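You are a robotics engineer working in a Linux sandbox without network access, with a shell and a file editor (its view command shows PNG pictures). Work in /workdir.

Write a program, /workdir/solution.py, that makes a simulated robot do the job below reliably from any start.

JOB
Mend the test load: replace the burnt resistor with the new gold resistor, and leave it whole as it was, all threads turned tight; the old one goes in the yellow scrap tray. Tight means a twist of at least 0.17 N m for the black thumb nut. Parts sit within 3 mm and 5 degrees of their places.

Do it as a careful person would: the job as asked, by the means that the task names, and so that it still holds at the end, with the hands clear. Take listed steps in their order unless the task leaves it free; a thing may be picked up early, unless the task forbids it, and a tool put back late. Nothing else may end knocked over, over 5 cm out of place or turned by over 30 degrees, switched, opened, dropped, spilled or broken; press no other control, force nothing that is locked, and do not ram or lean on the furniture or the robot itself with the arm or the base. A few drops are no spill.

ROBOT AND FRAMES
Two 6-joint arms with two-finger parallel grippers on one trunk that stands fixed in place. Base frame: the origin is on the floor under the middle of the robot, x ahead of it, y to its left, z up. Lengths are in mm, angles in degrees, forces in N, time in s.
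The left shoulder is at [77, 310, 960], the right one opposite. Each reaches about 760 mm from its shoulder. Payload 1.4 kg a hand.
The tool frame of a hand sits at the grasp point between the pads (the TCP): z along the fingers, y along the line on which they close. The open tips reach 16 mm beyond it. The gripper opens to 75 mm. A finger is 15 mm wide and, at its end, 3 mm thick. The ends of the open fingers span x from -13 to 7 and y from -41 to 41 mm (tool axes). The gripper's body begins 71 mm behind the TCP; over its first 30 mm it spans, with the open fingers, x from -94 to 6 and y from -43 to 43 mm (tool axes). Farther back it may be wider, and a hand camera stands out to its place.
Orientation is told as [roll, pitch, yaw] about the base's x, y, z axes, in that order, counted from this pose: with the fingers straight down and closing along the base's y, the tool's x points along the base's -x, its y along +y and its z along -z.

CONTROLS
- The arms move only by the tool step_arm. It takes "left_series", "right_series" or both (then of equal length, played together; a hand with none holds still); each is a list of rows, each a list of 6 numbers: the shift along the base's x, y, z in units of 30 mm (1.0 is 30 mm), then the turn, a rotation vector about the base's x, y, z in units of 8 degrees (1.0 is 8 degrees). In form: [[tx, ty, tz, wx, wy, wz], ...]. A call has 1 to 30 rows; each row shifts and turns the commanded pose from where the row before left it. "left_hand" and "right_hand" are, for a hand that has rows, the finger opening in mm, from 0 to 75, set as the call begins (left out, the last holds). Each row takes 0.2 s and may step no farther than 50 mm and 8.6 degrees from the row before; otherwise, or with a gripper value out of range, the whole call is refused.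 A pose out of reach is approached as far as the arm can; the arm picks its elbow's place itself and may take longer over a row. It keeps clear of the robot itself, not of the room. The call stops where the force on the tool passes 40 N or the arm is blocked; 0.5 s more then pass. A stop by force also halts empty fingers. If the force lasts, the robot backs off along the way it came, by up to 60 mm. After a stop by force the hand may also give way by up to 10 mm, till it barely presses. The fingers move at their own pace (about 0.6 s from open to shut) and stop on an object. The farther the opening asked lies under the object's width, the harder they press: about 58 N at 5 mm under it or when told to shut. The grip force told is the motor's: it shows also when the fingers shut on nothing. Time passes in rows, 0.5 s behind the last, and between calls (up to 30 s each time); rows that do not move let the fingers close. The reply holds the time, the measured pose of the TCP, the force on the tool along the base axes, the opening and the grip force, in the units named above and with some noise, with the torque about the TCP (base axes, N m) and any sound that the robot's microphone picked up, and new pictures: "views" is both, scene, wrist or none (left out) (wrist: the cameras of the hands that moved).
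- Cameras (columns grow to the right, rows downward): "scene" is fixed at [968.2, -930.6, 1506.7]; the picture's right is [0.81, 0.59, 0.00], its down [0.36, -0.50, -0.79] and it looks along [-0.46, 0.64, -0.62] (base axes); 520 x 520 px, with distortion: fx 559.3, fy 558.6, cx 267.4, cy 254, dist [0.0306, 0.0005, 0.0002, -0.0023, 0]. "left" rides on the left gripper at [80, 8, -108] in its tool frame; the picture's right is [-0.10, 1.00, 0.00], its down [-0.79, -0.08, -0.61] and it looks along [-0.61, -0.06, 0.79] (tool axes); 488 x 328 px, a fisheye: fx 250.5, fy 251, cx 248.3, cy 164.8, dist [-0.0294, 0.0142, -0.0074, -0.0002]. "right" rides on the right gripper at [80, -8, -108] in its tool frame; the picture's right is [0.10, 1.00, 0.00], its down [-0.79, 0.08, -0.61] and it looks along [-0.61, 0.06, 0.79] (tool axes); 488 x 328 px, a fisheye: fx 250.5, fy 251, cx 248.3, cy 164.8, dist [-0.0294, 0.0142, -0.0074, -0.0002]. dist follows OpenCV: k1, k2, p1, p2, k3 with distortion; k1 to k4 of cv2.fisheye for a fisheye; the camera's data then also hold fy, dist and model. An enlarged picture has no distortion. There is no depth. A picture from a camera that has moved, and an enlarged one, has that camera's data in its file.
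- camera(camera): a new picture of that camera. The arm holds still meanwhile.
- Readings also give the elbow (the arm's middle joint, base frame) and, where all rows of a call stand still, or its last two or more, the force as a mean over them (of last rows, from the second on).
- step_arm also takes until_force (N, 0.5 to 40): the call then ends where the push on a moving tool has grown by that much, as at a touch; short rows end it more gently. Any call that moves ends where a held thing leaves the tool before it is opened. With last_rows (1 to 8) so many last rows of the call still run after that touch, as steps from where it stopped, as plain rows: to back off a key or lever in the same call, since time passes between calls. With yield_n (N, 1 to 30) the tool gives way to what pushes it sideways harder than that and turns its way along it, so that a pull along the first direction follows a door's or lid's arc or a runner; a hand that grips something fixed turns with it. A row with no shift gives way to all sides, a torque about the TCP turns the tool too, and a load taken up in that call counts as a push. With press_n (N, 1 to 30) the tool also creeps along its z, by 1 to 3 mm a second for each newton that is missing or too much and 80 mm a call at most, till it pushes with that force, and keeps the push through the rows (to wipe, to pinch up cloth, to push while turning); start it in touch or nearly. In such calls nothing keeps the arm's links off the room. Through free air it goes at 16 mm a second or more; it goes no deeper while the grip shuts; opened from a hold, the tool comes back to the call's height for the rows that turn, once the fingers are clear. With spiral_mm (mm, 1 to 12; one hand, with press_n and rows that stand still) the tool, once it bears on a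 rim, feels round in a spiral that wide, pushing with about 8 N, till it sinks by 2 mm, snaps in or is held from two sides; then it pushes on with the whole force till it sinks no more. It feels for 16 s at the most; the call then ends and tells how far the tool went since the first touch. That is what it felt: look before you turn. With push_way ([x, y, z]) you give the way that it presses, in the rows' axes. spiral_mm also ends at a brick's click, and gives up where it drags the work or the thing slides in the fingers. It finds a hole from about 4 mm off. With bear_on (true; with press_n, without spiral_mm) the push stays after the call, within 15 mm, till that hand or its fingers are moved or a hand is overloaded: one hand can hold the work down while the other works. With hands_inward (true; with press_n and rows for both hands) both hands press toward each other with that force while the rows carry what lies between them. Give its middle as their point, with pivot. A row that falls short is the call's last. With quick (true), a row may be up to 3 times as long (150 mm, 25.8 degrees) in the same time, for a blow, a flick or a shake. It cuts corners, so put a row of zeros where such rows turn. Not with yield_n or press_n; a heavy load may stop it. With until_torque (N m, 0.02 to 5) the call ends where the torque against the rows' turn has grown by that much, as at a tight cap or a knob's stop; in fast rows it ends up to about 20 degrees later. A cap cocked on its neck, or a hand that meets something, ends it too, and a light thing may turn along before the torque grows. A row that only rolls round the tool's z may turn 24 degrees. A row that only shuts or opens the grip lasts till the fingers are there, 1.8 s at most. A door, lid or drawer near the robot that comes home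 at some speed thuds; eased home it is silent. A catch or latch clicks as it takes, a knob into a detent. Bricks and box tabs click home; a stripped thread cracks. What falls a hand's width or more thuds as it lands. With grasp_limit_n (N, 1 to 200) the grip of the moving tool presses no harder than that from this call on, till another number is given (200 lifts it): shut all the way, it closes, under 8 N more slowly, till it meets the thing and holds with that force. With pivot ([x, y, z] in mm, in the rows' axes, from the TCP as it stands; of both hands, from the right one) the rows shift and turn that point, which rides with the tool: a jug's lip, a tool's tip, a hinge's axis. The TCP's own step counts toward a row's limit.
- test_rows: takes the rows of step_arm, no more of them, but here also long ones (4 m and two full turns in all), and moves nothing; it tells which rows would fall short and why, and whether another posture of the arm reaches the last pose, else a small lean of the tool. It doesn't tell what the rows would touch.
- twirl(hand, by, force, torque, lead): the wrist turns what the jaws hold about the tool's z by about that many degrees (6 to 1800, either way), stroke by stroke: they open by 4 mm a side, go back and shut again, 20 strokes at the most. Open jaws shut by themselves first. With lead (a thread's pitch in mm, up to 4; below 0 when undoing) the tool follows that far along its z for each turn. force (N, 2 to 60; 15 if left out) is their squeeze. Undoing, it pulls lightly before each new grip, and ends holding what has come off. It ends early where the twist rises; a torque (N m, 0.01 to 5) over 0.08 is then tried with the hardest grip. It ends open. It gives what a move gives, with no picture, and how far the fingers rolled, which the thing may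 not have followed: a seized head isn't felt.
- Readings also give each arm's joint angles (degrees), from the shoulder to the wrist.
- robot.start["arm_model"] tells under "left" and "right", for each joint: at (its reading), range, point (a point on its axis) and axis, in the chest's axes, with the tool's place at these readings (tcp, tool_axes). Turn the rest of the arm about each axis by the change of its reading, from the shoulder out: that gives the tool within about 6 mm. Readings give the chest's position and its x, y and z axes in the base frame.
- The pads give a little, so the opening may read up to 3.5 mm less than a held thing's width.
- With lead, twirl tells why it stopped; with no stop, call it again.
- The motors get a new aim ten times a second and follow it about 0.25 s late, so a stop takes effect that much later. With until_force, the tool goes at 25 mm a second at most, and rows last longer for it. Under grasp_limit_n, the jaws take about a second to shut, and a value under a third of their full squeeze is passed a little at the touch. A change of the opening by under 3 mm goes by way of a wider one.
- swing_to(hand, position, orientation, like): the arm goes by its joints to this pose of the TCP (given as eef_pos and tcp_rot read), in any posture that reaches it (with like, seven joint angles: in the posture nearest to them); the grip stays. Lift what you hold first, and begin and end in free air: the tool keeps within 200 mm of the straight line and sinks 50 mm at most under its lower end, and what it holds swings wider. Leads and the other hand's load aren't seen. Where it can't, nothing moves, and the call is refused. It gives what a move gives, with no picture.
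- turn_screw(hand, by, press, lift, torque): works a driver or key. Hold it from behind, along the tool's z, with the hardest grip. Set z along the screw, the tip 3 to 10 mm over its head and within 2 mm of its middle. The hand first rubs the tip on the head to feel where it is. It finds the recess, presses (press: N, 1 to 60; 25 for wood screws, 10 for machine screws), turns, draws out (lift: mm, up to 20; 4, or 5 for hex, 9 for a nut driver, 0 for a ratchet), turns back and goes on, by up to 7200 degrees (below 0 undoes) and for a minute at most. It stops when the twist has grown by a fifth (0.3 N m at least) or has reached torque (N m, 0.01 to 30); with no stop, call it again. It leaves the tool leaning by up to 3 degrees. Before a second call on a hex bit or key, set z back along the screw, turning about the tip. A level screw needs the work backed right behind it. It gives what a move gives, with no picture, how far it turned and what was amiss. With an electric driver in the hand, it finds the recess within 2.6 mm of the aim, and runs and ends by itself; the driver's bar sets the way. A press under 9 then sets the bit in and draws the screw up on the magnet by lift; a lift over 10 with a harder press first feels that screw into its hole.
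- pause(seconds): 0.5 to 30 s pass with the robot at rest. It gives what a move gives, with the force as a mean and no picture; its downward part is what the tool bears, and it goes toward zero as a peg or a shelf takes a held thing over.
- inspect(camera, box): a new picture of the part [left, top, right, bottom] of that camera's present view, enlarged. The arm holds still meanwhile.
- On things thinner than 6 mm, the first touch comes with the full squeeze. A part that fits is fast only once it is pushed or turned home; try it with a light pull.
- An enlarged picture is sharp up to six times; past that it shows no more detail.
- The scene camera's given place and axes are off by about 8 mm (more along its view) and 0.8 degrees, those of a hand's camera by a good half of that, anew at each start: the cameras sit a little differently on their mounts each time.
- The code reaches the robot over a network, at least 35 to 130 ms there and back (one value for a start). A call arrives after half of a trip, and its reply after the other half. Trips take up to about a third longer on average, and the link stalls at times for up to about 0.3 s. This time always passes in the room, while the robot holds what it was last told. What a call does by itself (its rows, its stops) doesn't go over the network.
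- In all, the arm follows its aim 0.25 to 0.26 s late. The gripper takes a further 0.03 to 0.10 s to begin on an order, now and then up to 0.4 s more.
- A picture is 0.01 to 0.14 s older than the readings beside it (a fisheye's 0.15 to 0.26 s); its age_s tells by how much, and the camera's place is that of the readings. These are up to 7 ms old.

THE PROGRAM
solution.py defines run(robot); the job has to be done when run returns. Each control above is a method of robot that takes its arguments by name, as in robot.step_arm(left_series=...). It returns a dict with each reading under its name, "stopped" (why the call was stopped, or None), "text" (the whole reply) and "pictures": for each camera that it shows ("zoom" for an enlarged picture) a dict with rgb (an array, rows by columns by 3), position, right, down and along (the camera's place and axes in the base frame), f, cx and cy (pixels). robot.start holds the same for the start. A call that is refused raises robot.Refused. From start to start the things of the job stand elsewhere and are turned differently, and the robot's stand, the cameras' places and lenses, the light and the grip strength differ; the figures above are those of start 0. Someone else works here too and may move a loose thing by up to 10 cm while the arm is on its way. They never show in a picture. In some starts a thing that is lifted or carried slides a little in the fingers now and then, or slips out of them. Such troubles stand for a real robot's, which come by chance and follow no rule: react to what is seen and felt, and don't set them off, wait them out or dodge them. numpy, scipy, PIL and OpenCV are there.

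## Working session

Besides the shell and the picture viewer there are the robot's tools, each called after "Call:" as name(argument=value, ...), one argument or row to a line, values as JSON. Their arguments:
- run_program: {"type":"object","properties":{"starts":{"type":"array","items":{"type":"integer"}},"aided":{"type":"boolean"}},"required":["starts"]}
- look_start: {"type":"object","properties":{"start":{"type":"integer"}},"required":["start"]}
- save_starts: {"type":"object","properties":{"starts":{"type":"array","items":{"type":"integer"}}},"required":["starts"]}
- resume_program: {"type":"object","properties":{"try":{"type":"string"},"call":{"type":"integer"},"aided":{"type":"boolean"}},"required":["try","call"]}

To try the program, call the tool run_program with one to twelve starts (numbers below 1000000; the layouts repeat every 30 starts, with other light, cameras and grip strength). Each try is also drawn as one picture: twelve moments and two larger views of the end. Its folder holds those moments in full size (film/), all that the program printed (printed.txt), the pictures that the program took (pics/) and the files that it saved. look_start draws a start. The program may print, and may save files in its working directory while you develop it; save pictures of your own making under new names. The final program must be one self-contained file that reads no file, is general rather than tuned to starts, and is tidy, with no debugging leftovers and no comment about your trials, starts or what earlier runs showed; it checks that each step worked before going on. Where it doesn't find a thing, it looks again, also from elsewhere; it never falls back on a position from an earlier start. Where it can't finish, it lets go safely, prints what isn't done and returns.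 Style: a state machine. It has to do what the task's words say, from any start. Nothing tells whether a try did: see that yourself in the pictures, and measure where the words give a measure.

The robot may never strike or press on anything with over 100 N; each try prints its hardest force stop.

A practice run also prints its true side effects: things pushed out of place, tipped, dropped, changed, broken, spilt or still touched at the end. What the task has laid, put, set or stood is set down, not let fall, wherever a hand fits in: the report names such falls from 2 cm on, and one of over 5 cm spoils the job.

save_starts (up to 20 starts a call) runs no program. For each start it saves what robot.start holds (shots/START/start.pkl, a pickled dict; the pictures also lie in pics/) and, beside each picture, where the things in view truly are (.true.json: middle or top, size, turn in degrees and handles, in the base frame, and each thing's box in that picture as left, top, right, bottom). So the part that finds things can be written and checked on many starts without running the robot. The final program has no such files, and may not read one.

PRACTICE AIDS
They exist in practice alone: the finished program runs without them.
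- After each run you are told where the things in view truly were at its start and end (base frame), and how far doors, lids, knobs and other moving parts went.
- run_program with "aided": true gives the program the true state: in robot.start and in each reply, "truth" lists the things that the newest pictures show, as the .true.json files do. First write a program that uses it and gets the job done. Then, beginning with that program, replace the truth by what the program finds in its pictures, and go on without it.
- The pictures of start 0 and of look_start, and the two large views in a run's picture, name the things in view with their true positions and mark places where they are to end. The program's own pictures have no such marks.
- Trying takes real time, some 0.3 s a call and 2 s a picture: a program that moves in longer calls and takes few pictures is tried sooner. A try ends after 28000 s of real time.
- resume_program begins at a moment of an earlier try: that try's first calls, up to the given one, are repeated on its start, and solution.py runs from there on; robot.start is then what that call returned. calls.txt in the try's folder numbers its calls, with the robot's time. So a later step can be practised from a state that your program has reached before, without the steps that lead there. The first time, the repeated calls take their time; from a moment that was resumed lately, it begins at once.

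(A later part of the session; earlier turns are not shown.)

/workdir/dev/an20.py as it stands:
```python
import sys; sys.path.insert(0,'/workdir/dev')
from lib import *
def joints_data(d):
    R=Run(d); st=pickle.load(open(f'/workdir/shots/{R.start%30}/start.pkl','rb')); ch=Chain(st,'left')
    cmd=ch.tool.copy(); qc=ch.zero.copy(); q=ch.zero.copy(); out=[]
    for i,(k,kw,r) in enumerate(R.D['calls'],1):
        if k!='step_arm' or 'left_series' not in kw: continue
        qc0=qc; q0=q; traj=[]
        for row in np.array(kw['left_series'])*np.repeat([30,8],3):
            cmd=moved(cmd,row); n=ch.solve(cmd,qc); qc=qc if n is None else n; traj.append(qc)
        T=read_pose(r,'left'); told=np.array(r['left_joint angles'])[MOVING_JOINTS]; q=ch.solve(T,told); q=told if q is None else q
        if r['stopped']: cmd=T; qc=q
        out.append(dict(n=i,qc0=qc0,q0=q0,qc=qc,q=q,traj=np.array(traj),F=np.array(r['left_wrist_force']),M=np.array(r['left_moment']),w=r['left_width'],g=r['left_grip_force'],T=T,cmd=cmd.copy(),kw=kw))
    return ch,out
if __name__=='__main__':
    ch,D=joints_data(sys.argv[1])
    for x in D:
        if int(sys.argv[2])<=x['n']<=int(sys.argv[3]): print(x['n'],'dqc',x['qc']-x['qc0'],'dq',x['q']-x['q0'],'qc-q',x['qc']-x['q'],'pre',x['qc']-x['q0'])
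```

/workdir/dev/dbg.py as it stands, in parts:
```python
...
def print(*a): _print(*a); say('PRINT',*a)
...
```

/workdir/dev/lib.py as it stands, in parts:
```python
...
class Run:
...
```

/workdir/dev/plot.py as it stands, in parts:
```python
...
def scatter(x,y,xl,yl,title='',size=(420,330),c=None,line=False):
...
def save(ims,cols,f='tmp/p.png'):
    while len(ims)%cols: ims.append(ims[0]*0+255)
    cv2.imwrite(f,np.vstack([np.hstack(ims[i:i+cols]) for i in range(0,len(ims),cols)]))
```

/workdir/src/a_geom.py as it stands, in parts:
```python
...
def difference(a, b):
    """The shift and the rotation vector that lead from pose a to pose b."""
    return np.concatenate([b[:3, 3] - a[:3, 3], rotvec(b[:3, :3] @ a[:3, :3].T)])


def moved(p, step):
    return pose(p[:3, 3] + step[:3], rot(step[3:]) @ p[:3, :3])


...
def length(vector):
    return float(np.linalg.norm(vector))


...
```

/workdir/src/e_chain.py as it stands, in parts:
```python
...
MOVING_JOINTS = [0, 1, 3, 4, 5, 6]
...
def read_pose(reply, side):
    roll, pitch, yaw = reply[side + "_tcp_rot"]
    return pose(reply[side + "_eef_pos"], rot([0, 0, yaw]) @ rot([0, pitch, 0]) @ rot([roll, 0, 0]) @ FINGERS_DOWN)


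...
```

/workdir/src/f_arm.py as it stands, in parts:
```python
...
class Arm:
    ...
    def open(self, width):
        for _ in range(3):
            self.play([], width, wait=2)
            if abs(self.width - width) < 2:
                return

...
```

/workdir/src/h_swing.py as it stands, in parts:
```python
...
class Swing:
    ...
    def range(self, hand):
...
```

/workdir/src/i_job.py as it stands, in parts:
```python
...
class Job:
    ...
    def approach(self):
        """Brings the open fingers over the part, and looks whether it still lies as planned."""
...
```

```bash
cd /workdir && L=runs/012_start2/log.txt; awk -F'[][ ]' '$2>=755 && $2<=820' $L | grep -v "fit " | cut -c1-190 | tail -42; awk -F'[][ ]' '$2>=820 && $2<=975' $L | cut -c1-190 | awk -F'[][ ]' '$2<=840 || $2>=935'
```

```text
[783 963.5]    press_home.feel at [-0.1  2.1 27.2] [-1. 39.  2.] err [ 0.6  0.2 10.4  0.1 -0.9 -0.1] F [-11.1   6.3  25.6] M [-0.47  0.37 -0.26] w 17.6 34.5
[784 964.3] SOUND pop
[784 964.3]    press_home.relax at [ 0.2  1.2 30.3] [-1. 39.  2.] err [ 0.2 -0.9  3.1 -0.1 -0.3 -0.1] F [-0.8 -2.7  4.9] M [-0.08  0.01 -0.01] w 17.6 34.3
[785 965.3]    press_home.feel at [ 0.3  0.7 32.5] [-1. 39.  2.] err [ 0.1 -0.5  0.8  0.  -0.2 -0. ] F [ 0.4 -1.3 -1.3] M [-0.01  0.    0.01] w 17.6 34.9
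[786 966.4]    press_home.feel at [ 0.6  1.  32.7] [-1. 39.  2.] err [ 0.4 -0.3 -0.3 -0.1 -0.1  0. ] F [ 0.  -0.5 -2. ] M [-0.07 -0.01  0.02] w 17.6 34.6
[787 967.4]    press_home.feel at [ 0.2  0.5 34.3] [-1. 39.  2.] err [ 0.1 -0.8 -0.   0.  -0.1 -0. ] F [ 0.5 -0.4 -3.4] M [-0.04 -0.05 -0.01] w 17.6 34.5
[788 968.4]    press_home.feel at [ 0.2  1.3 35. ] [-1. 39.  2.] err [ 0.1  0.1 -0.6  0.1  0.  -0.2] F [ 0.6 -2.2 -2.1] M [-0.06 -0.05  0.05] w 17.6 34.7
[789 969.4]    press_home.feel at [ 0.6  1.2 37.4] [-1. 39.  2.] err [ 0.4 -0.1  0.3  0.  -0.3 -0. ] F [-0.1  0.1 -2.6] M [-0.01  0.02  0.  ] w 17.6 34.4
[790 970.4]    press_home.feel at [ 0.9  1.5 38.7] [-1. 39.  1.] err [ 0.7  0.3  0.4 -0.2  0.1 -0. ] F [-1.1  0.3 -1. ] M [-0.01 -0.05 -0.02] w 17.6 34.3
[791 971.4]    press_home.feel at [ 0.3  2.2 36.9] [-1. 39.  2.] err [-0.6  0.6 -0.1  0.1  0.1  0.1] F [-0.7 -0.4  0.7] M [0.02 0.   0.01] w 17.6 34.9
[792 972.4]    press_home.feel at [ 0.6  1.1 34.4] [-1. 39.  2.] err [-0.4 -0.4 -0.7  0.1 -0.2 -0.2] F [ 0.7 -1.3  0.6] M [0.06 0.07 0.03] w 17.6 34.3
[793 973.5]    press_home.feel at [ 1.1  1.3 34.1] [-1. 39.  1.] err [ 0.2 -0.2  0.9 -0.2 -0.   0.1] F [-2.7  1.2  1.3] M [ 0.04 -0.05  0.01] w 17.6 34.3
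[794 974.5]    press_home.feel at [ 0.2  1.4 32.5] [-1. 39.  2.] err [-0.7 -0.   0.9  0.1 -0.6 -0.3] F [-4.   2.5  3.7] M [-0.02 -0.12  0.07] w 17.6 34.2
[795 975.5]    press_home.feel at [ 0.5  0.7 30.4] [-1. 39.  2.] err [-0.4 -0.8  0.8  0.1  0.  -0. ] F [-3.4  2.8  2.4] M [-0.02 -0.04 -0.01] w 17.6 34.4
[796 976.6]    press_home.feel at [ 0.1  1.4 29.8] [-1. 39.  1.] err [-0.8 -0.1  2.   0.  -0.1 -0. ] F [-6.1  1.5 10.2] M [-0.15  0.02 -0.02] w 17.6 34.2
[797 977.6] SOUND snap
[797 977.6]    press_home.feel at [ 0.2  1.7 29.5] [-1. 39.  1.] err [-0.7  0.2  3.4 -0.2 -0.4 -0.4] F [-4.6 -0.6 12.5] M [-0.12  0.33 -0.01] w 17.6 35.0
[798 978.6]    press_home.feel at [ 0.4  1.6 29.5] [-1. 39.  1.] err [-0.5  0.1  5.2  0.  -0.2 -0.2] F [-6.7  4.8 10.7] M [-0.41 -0.06 -0.1 ] w 17.6 34.6
[799 979.6]    press_home.feel at [ 0.4  1.8 28.7] [-1. 39.  1.] err [-0.5  0.3  6.2 -0.1 -0.5 -0.1] F [-5.8  0.  17. ] M [-0.04  0.33 -0.14] w 17.6 34.6
[800 980.7]    press_home.feel at [ 0.7  1.6 28.5] [-1. 39.  2.] err [-0.2  0.   7.9  0.2 -0.2  0. ] F [-11.    7.3  15.1] M [-0.56 -0.16 -0.18] w 17.6 34.7
[801 981.7]    press_home.feel at [ 0.6  2.1 27.7] [-1. 39.  2.] err [-0.3  0.6  8.9  0.1 -0.4 -0.1] F [-10.9   4.7  22.5] M [-0.28  0.19 -0.09] w 17.6 34.8
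[802 982.5] SOUND pop
[802 982.5]    press_home.relax at [ 0.9  1.2 30.6] [-1. 40.  1.] err [ 0.2 -0.8  2.9 -0.2 -0.4 -0.1] F [-0.9 -2.5  5.7] M [ 0.01  0.08 -0.05] w 17.6 34.5
[803 983.5] SOUND snap
[803 983.5]    press_home.feel at [ 0.8  0.8 32.1] [-1. 40.  1.] err [-0.1 -0.4  0.1  0.  -0.1 -0. ] F [-0.8  0.2 -1.1] M [-0.06  0.04 -0.02] w 17.6 33.8
[804 984.5]    press_home.feel at [ 0.8  1.1 31.8] [-1. 39.  1.] err [-0.  -0.1 -1.4 -0.3  0.3 -0.1] F [-0.6  0.2 -6.6] M [-0.08 -0.3   0.05] w 17.6 34.6
[805 985.5]    press_home.feel at [-0.6 -0.7 32.2] [-1. 39.  1.] err [-1.4 -1.9 -2.3 -0.3  0.3 -0.3] F [ 2.3 -0.6 -6.7] M [-0.14 -0.26  0.  ] w 17.6 33.8
[806 986.6]    press_home.feel at [ 1.1  1.  32.6] [-1. 39.  1.] err [ 0.3 -0.2 -3.3 -0.4  0.3 -0. ] F [ 2.8 -4.6 -7.4] M [ 0.   -0.26  0.09] w 17.6 34.1
[807 987.6]    press_home.feel at [ 0.   0.7 30.3] [-1. 39.  1.] err [-1.1 -0.3  0.5  0.2  0.  -0.1] F [-1.2 -1.7  7.8] M [-0.14  0.34 -0.1 ] w 17.6 34.5
[808 988.6]    press_home.feel at [ 0.5  1.5 29.7] [-1. 39.  1.] err [-0.6  0.5  2.8  0.2  0.  -0.1] F [-3.2 -0.8 11.5] M [-0.02  0.26  0.  ] w 17.6 33.7
[809 989.6]    press_home.feel at [ 0.5  1.5 28.6] [-1. 40.  1.] err [-0.7  0.5  4.5  0.1 -0.4 -0. ] F [-6.5  1.1 18. ] M [-0.04  0.31 -0.02] w 17.6 34.0
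[810 990.6]    press_home.feel at [ 0.6  1.5 28.1] [-1. 40.  1.] err [-0.6  0.5  6.9  0.1 -0.4 -0.1] F [-8.9  5.2 19.4] M [-0.18  0.27 -0.06] w 17.6 34.4
[811 991.6]    press_home.feel at [ 0.5  1.9 27.5] [-1. 40.  1.] err [-0.7  0.8  9.1  0.2 -0.8 -0. ] F [-11.    4.   24.9] M [-0.27  0.36 -0.09] w 17.6 34.7
[812 992.7]    press_home.feel at [ 0.4  2.3 25.8] [-1. 40.  1.] err [-0.8  1.2 10.3  0.5 -0.7 -0. ] F [-12.1   5.3  27. ] M [-0.38  0.3  -0.14] w 17.6 34.0
[813 993.8]    press_home.feel at [ 0.   3.  22.9] [-1. 40.  2.] err [-1.2  1.8 10.2  0.7 -0.7 -0. ] F [-13.1   3.4  28.2] M [-0.23  0.37 -0.06] w 17.6 33.9
[814 994.6] SOUND pop
[814 994.6]    let_go.relax at [ 0.8  1.5 29.2] [-1. 40.  1.] err [ 0.8 -1.4  6.2 -0.3 -0.4 -0.2] F [-5.3  1.3 11.4] M [-0.06  0.08 -0.04] w 17.6 34.2
[815 996.7]    open at [ 0.8  0.7 31. ] [-1. 40.  1.] err  F [-0.8  0.2  0.6] M [ 0.02 -0.01  0.  ] w 32.3 0.0
[816 998.3]    let_go.go at [ 2.5  1.8 62.1] [-1. 41.  1.] err [ 1.6  1.1  1.  -0.2 -0.3 -0. ] F [ 1.8 -1.8 -1.8] M [-0.05 -0.05  0.04] w 32.3 0.2
[817 1001.5]    travel.go at [-41.7  35.9 105.4] [-41.   8.  -0.] err [-1.5 -1.4  0.5 -0.3 -0.1 -0.5] F [ 0.9 -1.2  0.9] M [ 0.02 -0.02  0.02] w 32.3 0.1
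[819 1001.5] TRUTH [('black hea', [411.0, 466.0, 808.0], 0.0, 0), ('red vente', [359.0, 336.0, 812.0], -90.0, 0), ('gold resi', [413.0, 40.0, 826.0], -90.0, 0), ('gold resi', [413.0, -2.0, 8
[820 1005.9]    travel.go at [-50.5 448.8  92.8] [26.  8.  1.] err [-0.6  2.2 -0.   0.7  0.5  0.2] F [-3.6 -1.3 -0.9] M [ 0.06 -0.06  0.04] w 32.3 0.1
[820 1005.9]    travel.go at [-50.5 448.8  92.8] [26.  8.  1.] err [-0.6  2.2 -0.   0.7  0.5  0.2] F [-3.6 -1.3 -0.9] M [ 0.06 -0.06  0.04] w 32.3 0.1
[821 1005.9]   fit SINK [ -1.61 469.03   3.06] [ 0.29 -0.52 89.92] d [-1.39 -1.31  0.17] sup 0.8 224
[821 1005.9] STATE approach | fit the heat sink tries 0.25
[822 1008.6]    travel.go at [ -2.2 467.5  63.2] [ 0. 22. -1.] err [-0.6 -1.3 -1.  -0.6 -0.1 -0.1] F [ 0.  -0.4  1.5] M [0.   0.05 0.06] w 54.0 0.2
[823 1008.6]   fit SINK [ -1.3  470.42   2.91] [ 0.17 -0.39 90.11] d [ 0.33  1.44 -0.15] sup 0.58 127
[824 1010.6]    approach.go at [ -1.8 470.8  32.7] [ 0. 22.  0.] err [-0.5  0.3  0.4  0.3  0.3  0.2] F [ 0.  -0.5  1.4] M [-0.04  0.   -0.03] w 54.0 0.0
[825 1010.6]   fit SINK [ -1.82 469.54   3.2 ] [ 0.02  0.07 89.83] d [-0.5  -0.85  0.29] sup 0.48 136
[825 1010.6] STATE grasp | fit the heat sink tries 0.25
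[826 1012.0]    grasp.go at [ -1.7 469.4  31.6] [-0. 22.  0.] err [ 0.  -0.1 -1.1  0.  -0.3 -0.1] F [ 3.1  1.9 -1.5] M [ 0.05  0.02 -0.01] w 54.0 0.1
[827 1013.0]    grasp.feel at [ -2.3 468.3  25.6] [-0. 22. -0.] err [-0.5 -1.2 -0.2 -0.1 -0.1 -0.1] F [-0.6 -0.8  2.7] M [-0.03  0.   -0.05] w 54.0 0.1
[828 1014.1]    grasp.feel at [ -3.4 469.7  19.8] [-0. 22.  0.] err [-1.5  0.1 -0.3  0.   0.4  0. ] F [-3.2 -2.   1.2] M [-0.03 -0.01  0.  ] w 54.0 0.2
[829 1015.1]    grasp.feel at [ -1.1 468.   14.5] [-0. 22. -0.] err [ 0.7 -1.5  0.2 -0.1 -0.1 -0.2] F [0.4 1.2 1.6] M [0.01 0.08 0.  ] w 54.0 0.0
[830 1017.7]    shut at [ -1.1 468.   14.2] [-0. 22. -0.] err  F [0.3 0.7 2.6] M [0.03 0.11 0.03] w 35.7 33.4
[830 1017.7] STATE lift | fit the heat sink tries 0.25
[831 1018.7]    lift.feel at [ -1.5 468.3  16.8] [-0. 22. -0.] err [-0.3  0.3  0.  -0.1  0.3  0.1] F [ 0.4  0.9 -2.6] M [ 0.06  0.04 -0.01] w 35.7 33.5
[832 1019.7]    lift.feel at [ -3.4 465.   18.7] [-0. 22. -1.] err [-2.2 -2.9 -0.8 -0.6  0.5 -0.3] F [-1.9  0.  -1.6] M [0.03 0.01 0.  ] w 35.7 33.9
[833 1020.9]    lift.feel at [  0.4 469.6  23.5] [-0. 22. -0.] err [ 1.5  1.5  1.3  0.2 -0.1  0.3] F [ 1.9  1.4 -2.2] M [ 0.01  0.02 -0.06] w 35.7 34.2
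[834 1022.3]    lift.go at [  0.3 468.2  35.8] [-0. 22. -0.] err [-0.  -1.4  0.4 -0.2  0.2 -0.1] F [ 0.3 -0.2 -2.7] M [ 0.01 -0.05 -0.02] w 35.7 34.0
[834 1022.3] STATE carry | fit the heat sink tries 0.25
[835 1022.3]   fit SINK [  0.27 468.48  25.94] [ 0.02 -0.73 90.07] d [ 0.68 -1.21  1.05] sup 0.6 152
[836 1027.5]    travel.go at [-1.1 -1.2 92.4] [-90.  22.  -1.] err [-1.  -0.9 -0.9 -0.2  0.4 -0.3] F [-3.1  3.  -2.1] M [-0.03  0.02 -0.03] w 35.7 34.1
[836 1027.5] STATE insert | fit the heat sink tries 0.25
[837 1027.5]   fit case12 [ 0.55 -1.17  0.47] [-0.17  0.16 -0.15] d [ 0.55 -1.17  0.47] sup 0.8 143
[838 1027.5]   fit SINK [-2.54 -0.54 81.23] [ 0.2   0.03 -0.26] d [-0.56 -0.54 -0.43] sup 0.72 156
[839 1029.4]    align.go at [ 1.1  2.5 83.4] [-89.  22.  -1.] err [ 0.9  2.6 -0.5 -0.   0.1  0.3] F [-2.4  1.6 -0.9] M [ 0.02 -0.01  0.01] w 35.7 34.5
[840 1029.4]   fit case12 [ 1.15  1.37 -0.17] [-0.02 -0.02  0.24] d [ 1.15  1.37 -0.17] sup 0.95 168
[935 1096.3]    travel.go at [-0.3 -1.  94.1] [-90.  21.  -1.] err [-0.5 -0.9  0.4  0.2 -0.3  0.1] F [ 1.5 -0.9  0.4] M [ 0.03  0.04 -0.04] w 35.7 33.8
[935 1096.3] STATE insert | fit the heat sink tries 3.25
[936 1096.3]   fit case12 [ 0.24  0.88 -0.92] [ 0.44 -0.16  0.25] d [ 0.24  0.88 -0.92] sup 0.91 141
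[937 1096.3]   fit SINK [-0.42 -1.85 84.45] [-1.4  -0.29  0.08] d [ 0.02 -0.8   0.17] sup 0.58 136
[938 1098.3]    align.go at [ 0.3 -1.3 83.5] [-90.  21.  -1.] err [ 0.3 -1.3  0.6 -0.4 -0.1 -0.2] F [-0.7  0.4 -0.2] M [0.04 0.06 0.03] w 35.7 33.4
[939 1098.3]   fit case12 [-0.15 -0.67  0.53] [-0.37  0.22 -0.23] d [-0.15 -0.67  0.53] sup 0.95 181
[940 1098.3]   fit SINK [-0.5  -1.08 72.44] [ 1.22  0.03 -0.25] d [-0.72  0.15 -0.61] sup 0.61 147
[941 1100.0]    align.go at [ 0.7  1.1 77.3] [-90.  22.  -1.] err [ 0.5  1.3 -0.3  0.1  0.1  0.2] F [ 3.8 -3.3 -1.3] M [0.06 0.03 0.  ] w 35.7 33.6
[942 1100.0]   fit case12 [2.02 1.75 1.07] [-0.13 -0.13  0.3 ] d [2.02 1.75 1.07] sup 0.89 188
[943 1100.0]   fit SINK [-1.57 -1.09 65.3 ] [ 0.05  0.15 -0.01] d [-0.19 -0.56 -0.36] sup 0.64 154
[944 1101.7]    align.go at [ 1.9 -0.3 80.3] [-90.  22.  -1.] err [ 1.7 -0.2  2.7 -0.  -0.1  0.2] F [-1.5  1.5 -2.3] M [ 0.02 -0.04 -0.02] w 35.7 33.7
[945 1101.7]   fit case12 [-0.29  0.03 -0.38] [ 0.02  0.09 -0.04] d [-0.29  0.03 -0.38] sup 0.96 180
[946 1101.7]   fit SINK [ 1.42 -0.3  69.97] [ 0.33 -0.16  0.1 ] d [-0.49 -0.06 -0.09] sup 0.63 154
[947 1103.3]    align.go at [-0.2  0.2 76. ] [-90.  22.  -1.] err [-0.4  0.4 -1.9 -0.   0.2 -0. ] F [ 6.2 -5.3 -0.3] M [0.08 0.02 0.03] w 35.7 33.7
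[948 1103.3]   fit case12 [0.14 0.26 0.24] [-0.04 -0.21  0.03] d [0.14 0.26 0.24] sup 0.93 194
[949 1103.3]   fit SINK [-0.73 -0.25 64.77] [-0.23  0.28  0.03] d [-0.37 -0.35 -0.11] sup 0.62 153
[950 1105.0]    align.go at [-0.8 -0.9 78.7] [-90.  22.  -1.] err [-1.  -0.7  1.  -0.  -0.2 -0.1] F [ 2.5 -1.6 -2. ] M [-0.02 -0.03 -0.03] w 35.7 33.9
[951 1105.0]   fit case12 [-1.59 -1.9   0.17] [ 0.04  0.05 -0.26] d [-1.59 -1.9   0.17] sup 0.95 194
[952 1105.0]   fit SINK [ 0.13  0.9  67.76] [ 0.04 -0.24  0.08] d [-0.44 -0.29 -0.08] sup 0.63 155
[953 1106.6]    insert.feel at [ 0.   1.3 74. ] [-90.  22.  -1.] err [-0.7  0.3 -2.   0.   0.  -0. ] F [-2.5  1.3 -0.7] M [ 0.01 -0.01 -0.03] w 35.7 33.6
[954 1107.7]    insert.feel at [ 0.4  1.7 73.9] [-90.  22.  -1.] err [-0.3  0.7  0.4 -0.  -0.   0. ] F [-1.8  2.6 -1.7] M [ 0.02  0.03 -0.05] w 35.7 33.6
[955 1108.7]    insert.feel at [-0.2 -0.  69.5] [-90.  22.  -1.] err [-0.9 -1.1 -1.6  0.   0.  -0.2] F [-3.7  4.1 -1.2] M [-0.01 -0.04 -0.02] w 35.7 34.1
[956 1109.7]    insert.feel at [ 1.2  1.9 67.7] [-90.  22.  -1.] err [ 0.5  0.9 -0.9  0.1  0.2  0. ] F [-4.1  3.9 -1. ] M [-0.04  0.03  0.03] w 35.7 33.4
[957 1110.7]    insert.feel at [ 0.   0.9 66.4] [-90.  22.  -1.] err [-0.7 -0.2  0.3  0.1  0.2 -0.1] F [-0.1 -0.4 -0.7] M [-0.01  0.02 -0.01] w 35.7 33.0
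[958 1111.7]    insert.feel at [ 1.6  2.7 63.6] [-89.  22.  -1.] err [ 0.9  1.7 -0.  -0.   0.1  0.2] F [ 0.2 -1.8  0.1] M [0.07 0.02 0.02] w 35.7 34.2
[959 1112.7]    insert.feel at [-0.1  1.  59.2] [-90.  22.  -1.] err [-0.7 -0.  -2.   0.2  0.3 -0. ] F [-3.1  2.9 -0.2] M [ 0.    0.   -0.05] w 35.7 33.4
[960 1113.8]    insert.feel at [ 1.2  2.5 56.8] [-89.  22.  -1.] err [ 0.5  1.4 -1.9 -0.   0.1  0.2] F [ 3.4 -3.1 -0.7] M [0.09 0.03 0.01] w 35.7 33.5
[961 1114.8]    insert.feel at [ 0.9  0.4 55.3] [-90.  22.  -1.] err [ 0.2 -0.6 -0.9  0.1 -0.3  0. ] F [ 0.6 -0.8 -0.3] M [ 0.01  0.   -0.02] w 35.7 33.2
[962 1115.8]    insert.feel at [ 1.8  1.6 51.6] [-90.  22.  -1.] err [ 1.2  0.6 -2.1  0.1  0.2 -0.2] F [-3.7  2.2 -2.1] M [ 0.01 -0.03  0.  ] w 35.7 33.5
[963 1116.8]    insert.feel at [ 0.1  1.  50.1] [-89.  22.  -1.] err [-0.6 -0.1 -1.2  0.1  0.2  0.1] F [ 2.3 -2.  -1.2] M [ 0.03  0.01 -0.05] w 35.7 33.6
[964 1117.8]    insert.feel at [ 1.5  2.5 48.1] [-90.  22.  -1.] err [ 0.8  1.4 -0.7 -0.   0.1 -0. ] F [-3.7  2.1 -2. ] M [0.05 0.   0.03] w 35.7 33.5
[965 1118.8]    insert.feel at [-0.1  1.4 46.4] [-90.  22.  -1.] err [-0.8  0.4  0.1 -0.   0.1 -0.2] F [-2.8  2.5  2.2] M [-0.05 -0.06 -0.04] w 35.7 33.8
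[966 1119.8]    insert.feel at [ 0.2  1.8 45.9] [-90.  22.  -1.] err [-0.5  0.8  2.  -0.   0.1 -0. ] F [1.3 0.2 7.2] M [ 0.06 -0.08 -0.03] w 35.7 33.6
[967 1120.9]    insert.feel at [-0.4  1.2 45.3] [-90.  22.  -1.] err [-1.1  0.1  3.9  0.   0.  -0.1] F [ 0.3 -0.2 11.7] M [ 0.2  -0.13 -0.06] w 35.7 33.8
[968 1121.9]    insert.feel at [ 0.8  2.2 44.7] [-90.  22.  -1.] err [ 0.1  1.1  5.8  0.  -0.   0.1] F [-0.6  1.5 13.1] M [ 0.22 -0.13 -0.02] w 35.7 33.6
[968 1121.9] STATE let_go | fit the heat sink tries 3.25
[969 1122.7]    let_go.relax at [ 0.8  1.5 46.5] [-90.  22.  -1.] err [ 0.  -0.6  1.8 -0.1 -0.1 -0.2] F [ 1.1 -0.3  2.8] M [0.09 0.01 0.02] w 35.7 34.1
[970 1123.9]    open at [ 0.6  1.6 46.4] [-90.  22.  -1.] err  F [ 0.2 -0.7  1.1] M [-0.02  0.03  0.01] w 53.6 0.1
[971 1125.3]    let_go.go at [ 2.1  1.1 76.5] [-90.  22.  -1.] err [ 1.4 -0.4  0.1 -0.2 -0.2  0.1] F [ 0.1  0.7 -1.3] M [ 0.   -0.04  0.02] w 53.6 0.1
[971 1125.3] STATE begin | fit the heat sink tries 3.25
[971 1125.3] STATE put_in | fit the heat sink tries 3.5
[972 1128.2]    travel.go at [-40.8  37.7 126.1] [-41.   8.  -0.] err [ 0.2  0.2  0.4 -0.2 -0.1 -0.1] F [-3.2  2.3 -1.7] M [-0.05 -0.02 -0.02] w 53.6 0.0
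[973 1128.2]   fit case12 [ 0.77  2.1  -1.32] [ 0.31 -0.01  0.36] d [ 0.77  2.1  -1.32] sup 0.95 296
[974 1128.2]   fit SINK [ 0.95 -0.09 35.32] [-0.31 -0.87 -0.27] d [ 0.29 -1.77 -0.39] sup 0.88 221
[974 1128.2] STATE finish | fit the heat sink tries 3.5
[974 1128.2] TRUTH [('black hea', [413.0, -1.0, 844.0], -90.0, 0), ('red vente', [359.0, 336.0, 812.0], -90.0, 0), ('gold resi', [413.0, 40.0, 826.0], -90.0, 0), ('gold resi', [413.0, -2.0, 
[974 1128.2] STATE begin | fit the cover tries 0
[974 1128.2] STATE put_in | fit the cover tries 0.25
[975 1131.8]    travel.go at [-106.6  331.6   92.3] [ 7.  8. -0.] err [-1.1 -0.1 -0.1 -0.2 -0.2  0.1] F [ 2.9 -0.7  0.3] M [0.04 0.03 0.03] w 53.6 0.1
```

```bash
cd /workdir
cat > dev/an21.py <<'E'
from an20 import *
from plot import *
ims=[]
for c,d in enumerate(['012_start14','012_start10','012_start2']):
    ch,D=joints_data(d)
    D=[x for x in D if length(x['F'])<5.5]
    n=np.array([x['n'] for x in D]); Y=np.array([x['qc']-x['q'] for x in D]); big=[np.abs(x['qc']-x['q0']).max()>4 for x in D]
    for j in (0,1,2,4): ims.append(scatter(n,Y[:,j],(0,n.max()),(-1.5,1.5),f'{d} joint {j}',c=big,size=(380,260)))
save(ims,4)
R=Run('012_start2'); print(set(repr(r.get('heard')) for k,kw,r in R.D['calls'])); print(R.D['calls'][300][2].keys())
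E
python dev/an21.py
```

```text
{"'pop'", "'snap'", 'None'}
dict_keys(['stopped', 'clock', 'left_eef_pos', 'left_tcp_rot', 'left_wrist_force', 'left_moment', 'left_width', 'left_grip_force', 'left_joint angles', 'left_elbow', 'right_eef_pos', 'right_tcp_rot', 'right_wrist_force', 'right_moment', 'right_width', 'right_grip_force', 'right_joint angles', 'right_elbow', "left joints allow a turn about the tool's z of", 'chest position', 'chest axes', 'truth'])
```

View /workdir/tmp/p.png

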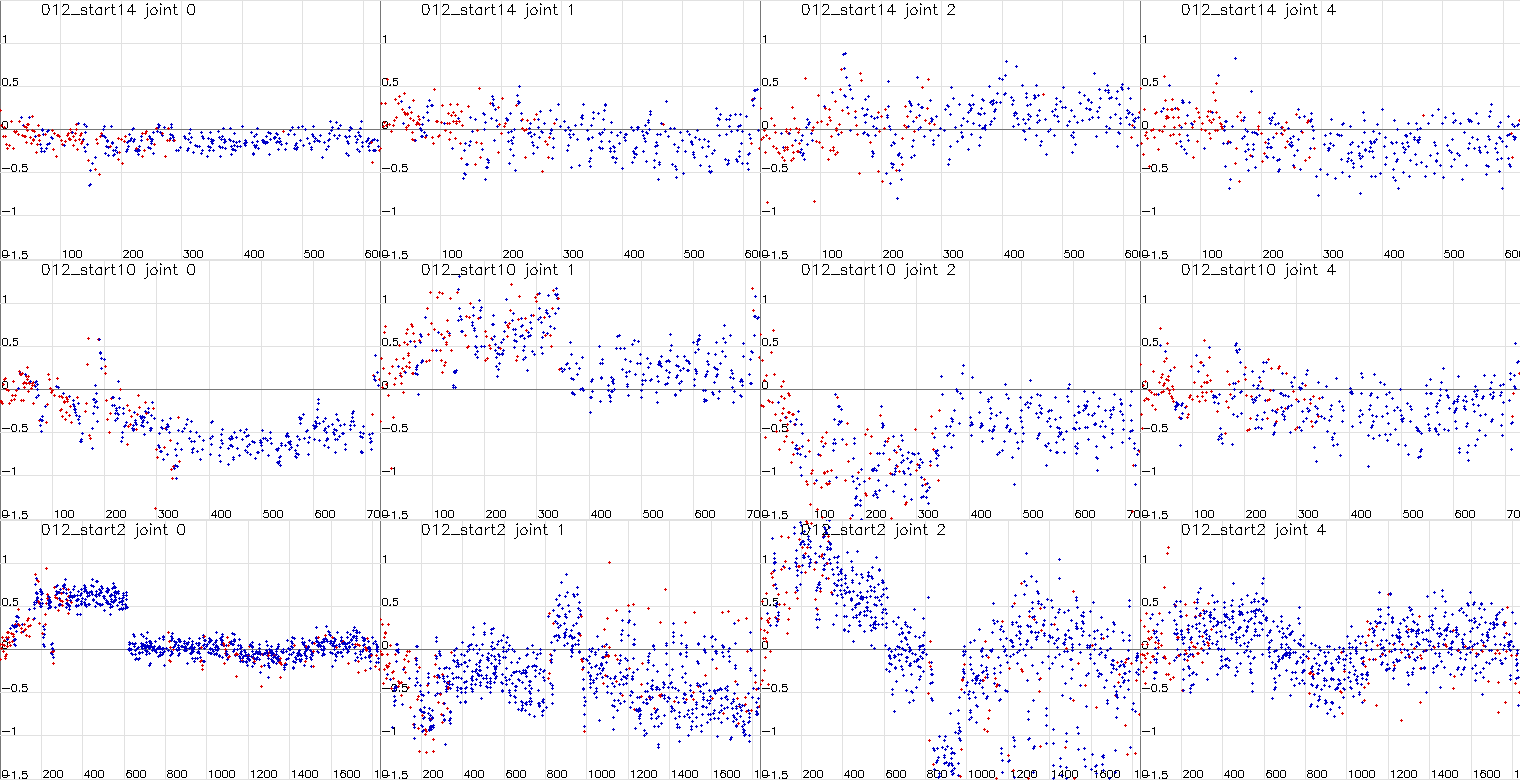

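```bash
cd /workdir && cat > dev/an22.py <<'E'
from an20 import *
from plot import *
def rec(d,dec=None):
    R=Run(d); st=pickle.load(open(f'/workdir/shots/{R.start%30}/start.pkl','rb')); cmd=read_pose(st,'left'); out=[]
    for i,(k,kw,r) in enumerate(R.D['calls'],1):
        if k!='step_arm' or 'left_series' not in kw: continue
        rows=np.array(kw['left_series']); rows=rows if dec is None else rows.round(dec)
        for row in rows*np.repeat([30,8],3): cmd=moved(cmd,row)
        T=read_pose(r,'left')
        if r['stopped']: cmd=T
        out.append(np.r_[i,difference(T,cmd),length(r['left_wrist_force']),bool(kw.get('quick'))])
    return np.array(out)
for d in ['012_start14','012_start10','012_start2']:
    for dec in (None,3,2):
        o=rec(d,dec); o=o[o[:,7]<5]; print(d,dec,np.sqrt((o[:,1:7]**2).mean(0)))
ims=[]
for d in ['012_start10','012_start2']:
    o=rec(d); o=o[(o[:,7]<5)&(o[:,0]<420)]
    for j in range(6): ims.append(scatter(o[:,0],o[:,1+j],(0,420),(-8,8) if j<3 else (-1.5,1.5),f'{d} {j}',c=o[:,8],size=(480,250)))
save(ims,3)
E
python dev/an22.py; head -c 1500 runs/012_start2/calls.txt; sed -n 40,44p runs/012_start2/calls.txt | cut -c1-400
```

```text
012_start14 None [0.86 0.91 1.1  0.22 0.24 0.25]
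012_start14 3 [0.94 0.92 1.11 0.22 0.23 0.26]
012_start14 2 [2.34 6.19 2.42 0.52 0.51 1.18]
012_start10 None [3.3  1.41 1.3  0.28 0.22 0.35]
012_start10 3 [3.06 1.69 1.31 0.25 0.31 0.34]
012_start10 2 [5.61 3.23 6.79 1.45 2.05 2.45]
012_start2 None [2.41 1.62 3.67 0.34 0.37 0.24]
012_start2 3 [2.21 1.29 3.71 0.35 0.37 0.26]
012_start2 2 [4.24 5.19 3.89 1.44 1.11 1.52]
1 2.2 s step_arm
2 5.2 s step_arm
3 5.4 s camera
4 7.2 s step_arm
5 7.3 s inspect
6 10.6 s step_arm
7 10.7 s inspect
8 14.5 s step_arm
9 14.7 s inspect
10 17.6 s step_arm
11 17.7 s inspect
12 20.7 s step_arm
13 20.8 s inspect
14 23.0 s step_arm
15 23.1 s camera
16 23.4 s inspect
17 26.4 s step_arm
18 26.5 s camera
19 26.9 s inspect
20 28.6 s step_arm
21 28.7 s inspect
22 29.1 s inspect
23 31.2 s step_arm
24 31.3 s camera
25 36.8 s step_arm
26 36.9 s inspect
27 38.1 s step_arm
28 38.2 s inspect
29 42.0 s step_arm
30 42.1 s inspect
31 45.9 s step_arm
32 46.1 s inspect
33 52.7 s step_arm
34 52.8 s inspect
35 53.0 s inspect
36 54.4 s step_arm
37 58.5 s step_arm
38 61.5 s step_arm
39 61.6 s inspect
40 62.6 s step_arm
41 67.2 s step_arm
42 70.7 s step_arm
43 75.4 s step_arm
44 78.9 s step_arm
45 83.7 s step_arm
46 87.3 s step_arm
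47 92.0 s step_arm
48 95.4 s step_arm
49 95.5 s inspect
50 96.5 s step_arm
51 101.1 s step_arm
52 104.6 s step_arm
53 109.2 s step_arm
54 112.6 s step_arm
55 117.4 s step_arm
56 120.9 s step_arm
57 125.6 s step_arm
58 129.0 s step_arm
59 129.2 s inspect
60 130.1 s step_arm
61 134.9 s step_arm
62 138.3 s step_arm
63 142.9 s step_arm
64 146.4 s step_arm
65 151.0 s step_arm
66 154.4 s step_arm
67 159.1 s step_arm
68 160.1 s step_arm
69 161.1 s step_arm
70 162.1 s step_arm
71 163.1 s step_arm
72 164.1 s step_arm
73 165.9 s step_arm
74 167.3 s step_arm
75 167.5 s inspect
76 171.6 s step_arm
77 171.8 s inspect
78 172.9 s step_arm
79 173.9 s step_arm
80 174.9 s s40 62.6 s step_arm
41 67.2 s step_arm
42 70.7 s step_arm
43 75.4 s step_arm
44 78.9 s step_arm
```

View /workdir/tmp/p.png

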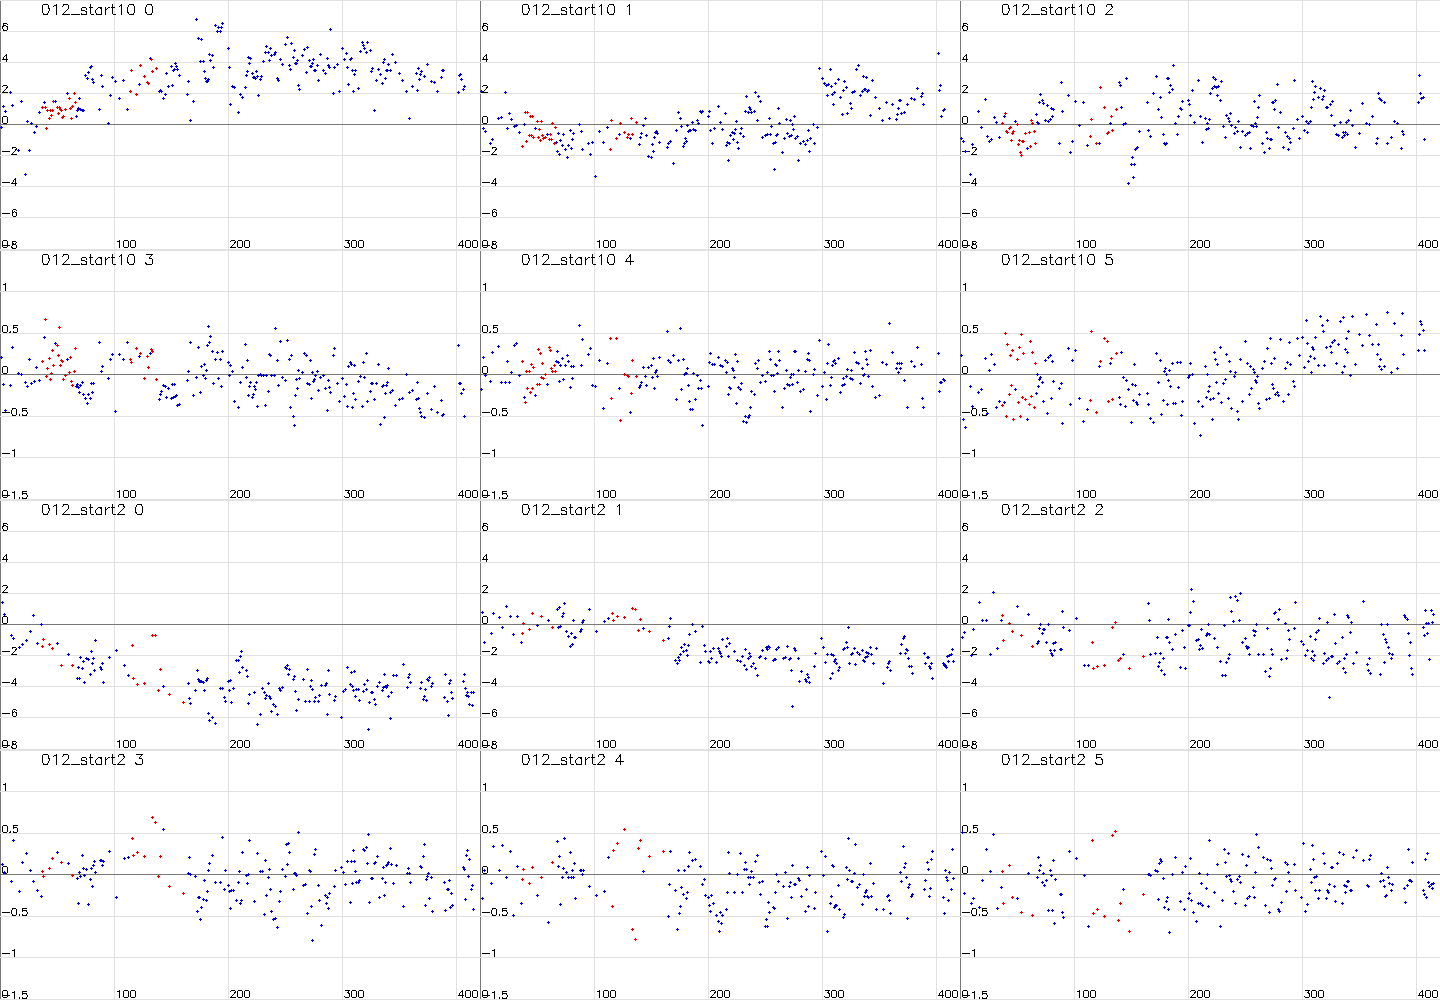

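```bash
cd /workdir && cat > dev/an23.py <<'E'
from an20 import *
import sys
R=Run(sys.argv[1]); st=pickle.load(open(f'/workdir/shots/{R.start%30}/start.pkl','rb')); cmd=read_pose(st,'left'); out=[]
for i,(k,kw,r) in enumerate(R.D['calls'],1):
    if k!='step_arm' or 'left_series' not in kw: continue
    rows=np.array(kw['left_series'])*np.repeat([30,8],3)
    for row in rows: cmd=moved(cmd,row)
    T=read_pose(r,'left')
    if r['stopped']: cmd=T
    if int(sys.argv[2])<=i<=int(sys.argv[3]): print(i,len(rows),np.abs(rows).max(0).round(0),{a:b for a,b in kw.items() if a!='left_series'},difference(T,cmd).round(1),np.array(r['left_wrist_force']),np.array(r['left_joint angles'])[MOVING_JOINTS].round())
E
python dev/an23.py 012_start10 280 304; echo; python dev/an23.py 012_start10 64 80; echo; python dev/an23.py 012_start2 150 176
```

```text
281 5 [11. 11. 13.  3.  3.  2.] {} [ 4.5 -1.2  0.8 -0.  -0.2  0.4] [-1.4  2.3 -0.2] [53. 40. 78. 40. 94.  4.]
283 2 [1. 4. 2. 1. 0. 1.] {} [ 4.7 -1.1  2.4 -0.4 -0.4 -0.3] [ 2.6 -4.5 -0.2] [52. 39. 79. 39. 93.  4.]
284 2 [2. 0. 9. 1. 0. 0.] {} [ 3.5 -1.1 -1.5 -0.  -0.2 -0.3] [ 1.5 -0.3  0.5] [53. 40. 80. 38. 94.  4.]
285 2 [0. 0. 6. 1. 1. 1.] {} [ 3.2 -1.3 -0.5 -0.2  0.   0.1] [ 2.3 -3.1 -0.1] [52. 40. 81. 37. 93.  4.]
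286 2 [0. 0. 6. 1. 1. 1.] {} [ 4.7 -0.5 -0.4  0.1 -0.2 -0.1] [-3.   5.4 -1.1] [53. 40. 81. 35. 94.  4.]
287 2 [0. 0. 2. 1. 1. 1.] {} [ 4.3 -1.1 -0.8 -0.4  0.2  0.1] [-2.5  2.6 -0.1] [52. 41. 82. 35. 94.  4.]
288 2 [0. 0. 2. 0. 0. 1.] {} [ 3.8 -0.4 -1.6 -0.1  0.3 -0.2] [1.3 1.1 0.9] [52. 41. 82. 35. 94.  4.]
289 2 [1. 1. 2. 0. 0. 1.] {} [ 3.7 -1.7 -0.9 -0.2  0.2  0.4] [ 0.1 -0.5  3.3] [52. 41. 82. 34. 93.  4.]
290 2 [3. 1. 0. 0. 1. 0.] {} [ 6.1 -0.9 -1.1 -0.2 -0.4  0.1] [-1.3  2.1  2.7] [53. 41. 82. 34. 94.  4.]
291 1 [2. 0. 3. 0. 0. 0.] {} [ 2.9 -0.   0.2  0.1  0.   0.1] [-3.9  5.4  0.5] [53. 41. 81. 34. 94.  4.]
292 2 [0. 0. 0. 0. 0. 0.] {'left_hand': 32.0} [ 2.  -0.  -0.2  0.2  0.  -0.1] [ 0.6 -0.8 -0.4] [53. 41. 81. 34. 94.  4.]
293 5 [ 3.  1. 12.  0.  0.  0.] {} [ 3.6 -1.2  2.9  0.3  0.1 -0.1] [ 0.7 -1.4 -1.7] [52. 38. 78. 40. 94.  4.]
294 5 [10. 10. 11.  3.  3.  1.] {} [ 2.6 -0.3  0.2  0.5  0.5 -0.3] [-3.3  4.7 -2.1] [52. 40. 64. 67. 91. -1.]
296 2 [2. 4. 8. 0. 1. 1.] {} [ 3.8 -0.2  0.3 -0.1 -0.3  0.4] [ 2.8 -3.4  0.7] [52. 40. 66. 66. 91. -1.]
298 14 [10. 28.  0.  0.  1.  5.] {} [ 2.1  3.6 -0.9 -0.3  0.4  0.2] [ 1.7 -0.1  1.1] [ -2. -20. 136.  56.  92.   3.]
300 4 [22.  4. 10.  1.  3.  2.] {'left_hand': 32.0} [ 4.9  3.   0.5 -0.  -0.1  0.4] [-2.6 -0.4  0.5] [ -4. -10. 136.  39.  93.   5.]
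302 5 [ 3.  1. 10.  1.  0.  1.] {} [ 4.1  2.6 -0.4 -0.3  0.   0.1] [-0.2 -0.3  1.1] [ -4.  -6. 142.  30.  92.   4.]
304 2 [6. 1. 2. 1. 1. 1.] {} [ 4.6  2.5  0.2 -0.1 -0.3  0.7] [-2.8 -0.2  0.5] [ -4.  -6. 141.  30.  93.   4.]

64 14 [ 2.  1.  0.  0.  1. 20.] {'quick': True, 'grasp_limit_n': 16, 'left_hand': 0.0} [ 1.1  0.   0.1 -0.1  0.   0.3] [-3.6  2.2  0.6] [ 27.  16. 108.  58. 111.  93.]
65 11 [ 1.  1.  1.  1.  1. 20.] {'quick': True, 'left_hand': 40.0} [ 2.  -1.2 -0.4  0.   0.1 -0.4] [-3.9  1.  -1.1] [ 20.  16. 108.  57.  70. -94.]
66 14 [ 2.  1.  0.  0.  1. 20.] {'quick': True, 'grasp_limit_n': 16, 'left_hand': 0.0} [ 1.4 -0.2 -1.2  0.3  0.   0.1] [-3.   2.1  0.4] [ 27.  16. 108.  58. 110.  93.]
67 2 [1. 0. 5. 1. 0. 0.] {} [ 0.5 -1.2  0.7 -0.1  0.2 -0.2] [ 2.7 -0.9 -0.3] [ 27.  15. 108.  59. 110.  93.]
68 2 [1. 1. 0. 0. 0. 0.] {} [ 0.9 -1.8  0.1 -0.1  0.3  0. ] [ 1.2  1.  -1.8] [ 27.  15. 108.  59. 110.  93.]
69 2 [1. 2. 2. 0. 0. 0.] {} [ 1.  -0.6  0.  -0.2  0.1 -0.1] [-1.4  0.9 -1.3] [ 27.  15. 107.  60. 110.  93.]
70 2 [0. 2. 2. 0. 0. 0.] {} [ 1.7 -1.9  1.4 -0.2 -0.1 -0.1] [-0.2  0.9  0.1] [ 27.  15. 107.  60. 110.  93.]
71 2 [0. 2. 2. 0. 0. 0.] {} [ 1.  -1.   1.9 -0.1  0.1 -0. ] [ 0.6 -1.1 -1.9] [ 27.  15. 107.  60. 110.  93.]
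72 6 [0. 0. 0. 0. 0. 0.] {'grasp_limit_n': 40, 'left_hand': 0.0} [ 0.9 -1.3  1.5 -0.1  0.2 -0.1] [ 1.8 -0.6 -0.1] [ 27.  15. 107.  60. 110.  93.]
73 4 [1. 1. 5. 0. 0. 0.] {} [ 0.9 -0.6  1.4 -0.2 -0.1 -0.3] [ 1.  -1.3 -1.6] [ 26.  14. 105.  63. 110.  93.]
75 19 [ 6.  6. 20.  0.  0.  6.] {} [ 3.1 -1.6  0.3 -0.3  0.1  0.2] [0.8 0.3 1.7] [ 44.   4. 128.  29.  97.  18.]
77 2 [6. 0. 1. 1. 1. 0.] {} [ 3.  -2.1  1.2 -0.3  0.2 -0.5] [-0.6  1.2  0.4] [ 42.   5. 128.  28.  96.  17.]
78 2 [6. 1. 8. 0. 1. 0.] {} [ 3.3 -1.3  0.2 -0.2  0.2  0.2] [-0.2  0.6  1.9] [ 43.   6. 129.  27.  96.  17.]
79 2 [2. 3. 6. 0. 0. 1.] {} [ 3.7 -0.4  0.3 -0.3 -0.2  0.2] [-0.2 -0.5  0.2] [ 42.   7. 130.  26.  96.  18.]
80 2 [1. 1. 6. 0. 0. 1.] {} [ 3.7 -1.6  1.  -0.1  0.1 -0.3] [-2.   2.3  1.8] [ 42.   7. 131.  24.  96.  17.]

150 11 [ 2.  2.  2.  1.  1. 21.] {'quick': True, 'grasp_limit_n': 16, 'left_hand': 0.0} [-2.6  0.1 -1.4  0.1 -0.6  0.3] [-5.1  7.2 -1.9] [ 52.  50.  54.  62. 115.  61.]
151 8 [ 2.  2.  2.  1.  0. 20.] {'quick': True, 'left_hand': 40.0} [-4.9 -0.5 -2.1 -0.1  0.5 -0.3] [-5.8  5.4  0.2] [ 43.  49.  56.  61.  66. -62.]
153 1 [2. 2. 1. 0. 0. 0.] {} [-5.8 -0.6 -2.1 -0.1  0.5  0.2] [-4.5  4.5 -0.7] [ 43.  50.  55.  61.  66. -62.]
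154 11 [ 2.  2.  3.  1.  1. 20.] {'quick': True, 'grasp_limit_n': 16, 'left_hand': 0.0} [-2.5  0.7 -1.3  0.4 -0.7  0.2] [-4.8  8.2 -1.9] [ 52.  50.  54.  62. 115.  62.]
155 2 [0. 0. 4. 0. 1. 0.] {} [-3.5  0.4  1.2  0.4 -0.2 -0.3] [-4.6  7.  -8.6] [ 51.  50.  54.  62. 114.  62.]
156 2 [0. 0. 3. 0. 0. 0.] {} [-3.6  0.2  3.2  0.4 -0.6 -0.4] [ -4.5   6.9 -10.7] [ 52.  50.  53.  63. 114.  62.]
157 2 [0. 0. 2. 0. 0. 0.] {} [-3.2  0.4  3.9  0.4 -0.7 -0.3] [ -3.8   6.9 -11.2] [ 52.  50.  53.  63. 114.  62.]
158 2 [0. 0. 2. 0. 0. 0.] {} [-3.4 -0.2  4.5  0.2 -1.  -0.3] [-3.7  5.6 -9.2] [ 51.  51.  52.  64. 114.  62.]
159 2 [1. 1. 0. 0. 0. 1.] {} [-2.2 -0.4  4.2  0.1 -1.  -0.6] [ 3.5 -3.4 -5.2] [ 52.  51.  52.  64. 114.  62.]
160 1 [1. 1. 8. 0. 1. 1.] {} [-1.7 -0.9 -0.8 -0.1 -1.   0.1] [ 3.3 -4.8  6.6] [ 52.  50.  54.  62. 115.  62.]
161 8 [ 2.  3.  2.  1.  0. 20.] {'quick': True, 'left_hand': 40.0} [-5.  -1.  -2.1 -0.2  0.3 -0.2] [0.6 0.  0.5] [ 42.  50.  55.  62.  66. -62.]
162 11 [ 2.  2.  2.  1.  1. 21.] {'quick': True, 'grasp_limit_n': 16, 'left_hand': 0.0} [-2.8 -0.6 -1.5  0.1 -0.6  0.5] [-5.9  7.3 -1.6] [ 52.  50.  54.  62. 115.  61.]
163 2 [0. 2. 4. 0. 1. 1.] {} [-2.7  0.7  0.8  0.4 -0.2 -0.2] [ 3.1 -5.2 -0.1] [ 51.  50.  54.  62. 115.  61.]
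164 2 [1. 0. 0. 0. 0. 0.] {} [-4.5  1.1 -1.9  0.6 -0.4  0. ] [-3.4  4.6 -1.7] [ 52.  50.  53.  63. 115.  61.]
165 2 [1. 1. 2. 1. 0. 0.] {} [-3.8 -0.9  1.3  0.  -0.5 -0. ] [ 3.2 -3.6  0.2] [ 52.  50.  53.  63. 115.  61.]
166 2 [1. 1. 4. 0. 0. 0.] {} [-4.8 -0.1  0.3  0.2 -0.1 -0. ] [ 2.3 -3.2  0.2] [ 52.  50.  52.  64. 115.  61.]
167 2 [2. 1. 1. 0. 1. 0.] {} [-5.1  0.4 -1.9  0.   0.3 -0. ] [-2.   2.2 -2.1] [ 52.  50.  52.  64. 115.  61.]
168 6 [0. 0. 0. 0. 0. 0.] {'grasp_limit_n': 40, 'left_hand': 0.0} [-5.3  0.5 -2.4  0.2  0.  -0.1] [-3.6  3.7 -1.5] [ 52.  50.  52.  65. 115.  61.]
169 4 [3. 1. 5. 0. 0. 0.] {} [-5.2  0.7 -2.1  0.4  0.3 -0.4] [-3.6  4.7 -1.2] [ 51.  51.  48.  68. 115.  61.]
171 11 [15. 25. 32.  1.  0.  6.] {} [-4.2 -2.3 -1.9 -0.  -0.2  0. ] [ 0.2 -0.6  0.9] [ 46.  13. 120.  21. 103.  26.]
173 2 [2. 1. 4. 0. 0. 0.] {} [-2.9 -2.5 -0.8 -0.4 -0.7  0. ] [-1.6  2.2  0.1] [ 46.  14. 120.  20. 103.  26.]
174 2 [1. 0. 9. 1. 0. 1.] {} [-3.5 -2.1 -2.7 -0.3  0.  -0.3] [ 1.  -2.3  0.9] [ 46.  15. 121.  18. 103.  26.]
175 2 [0. 1. 8. 0. 0. 0.] {} [-3.6 -2.3 -2.4 -0.3 -0.5  0.1] [0.1 0.9 1.2] [ 46.  16. 122.  16. 103.  26.]
176 2 [1. 1. 1. 0. 0. 0.] {} [-3.7 -1.9 -1.8 -0.5 -0.4  0.2] [-0.1  1.1  0.6] [ 46.  16. 122.  16. 103.  26.]
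```

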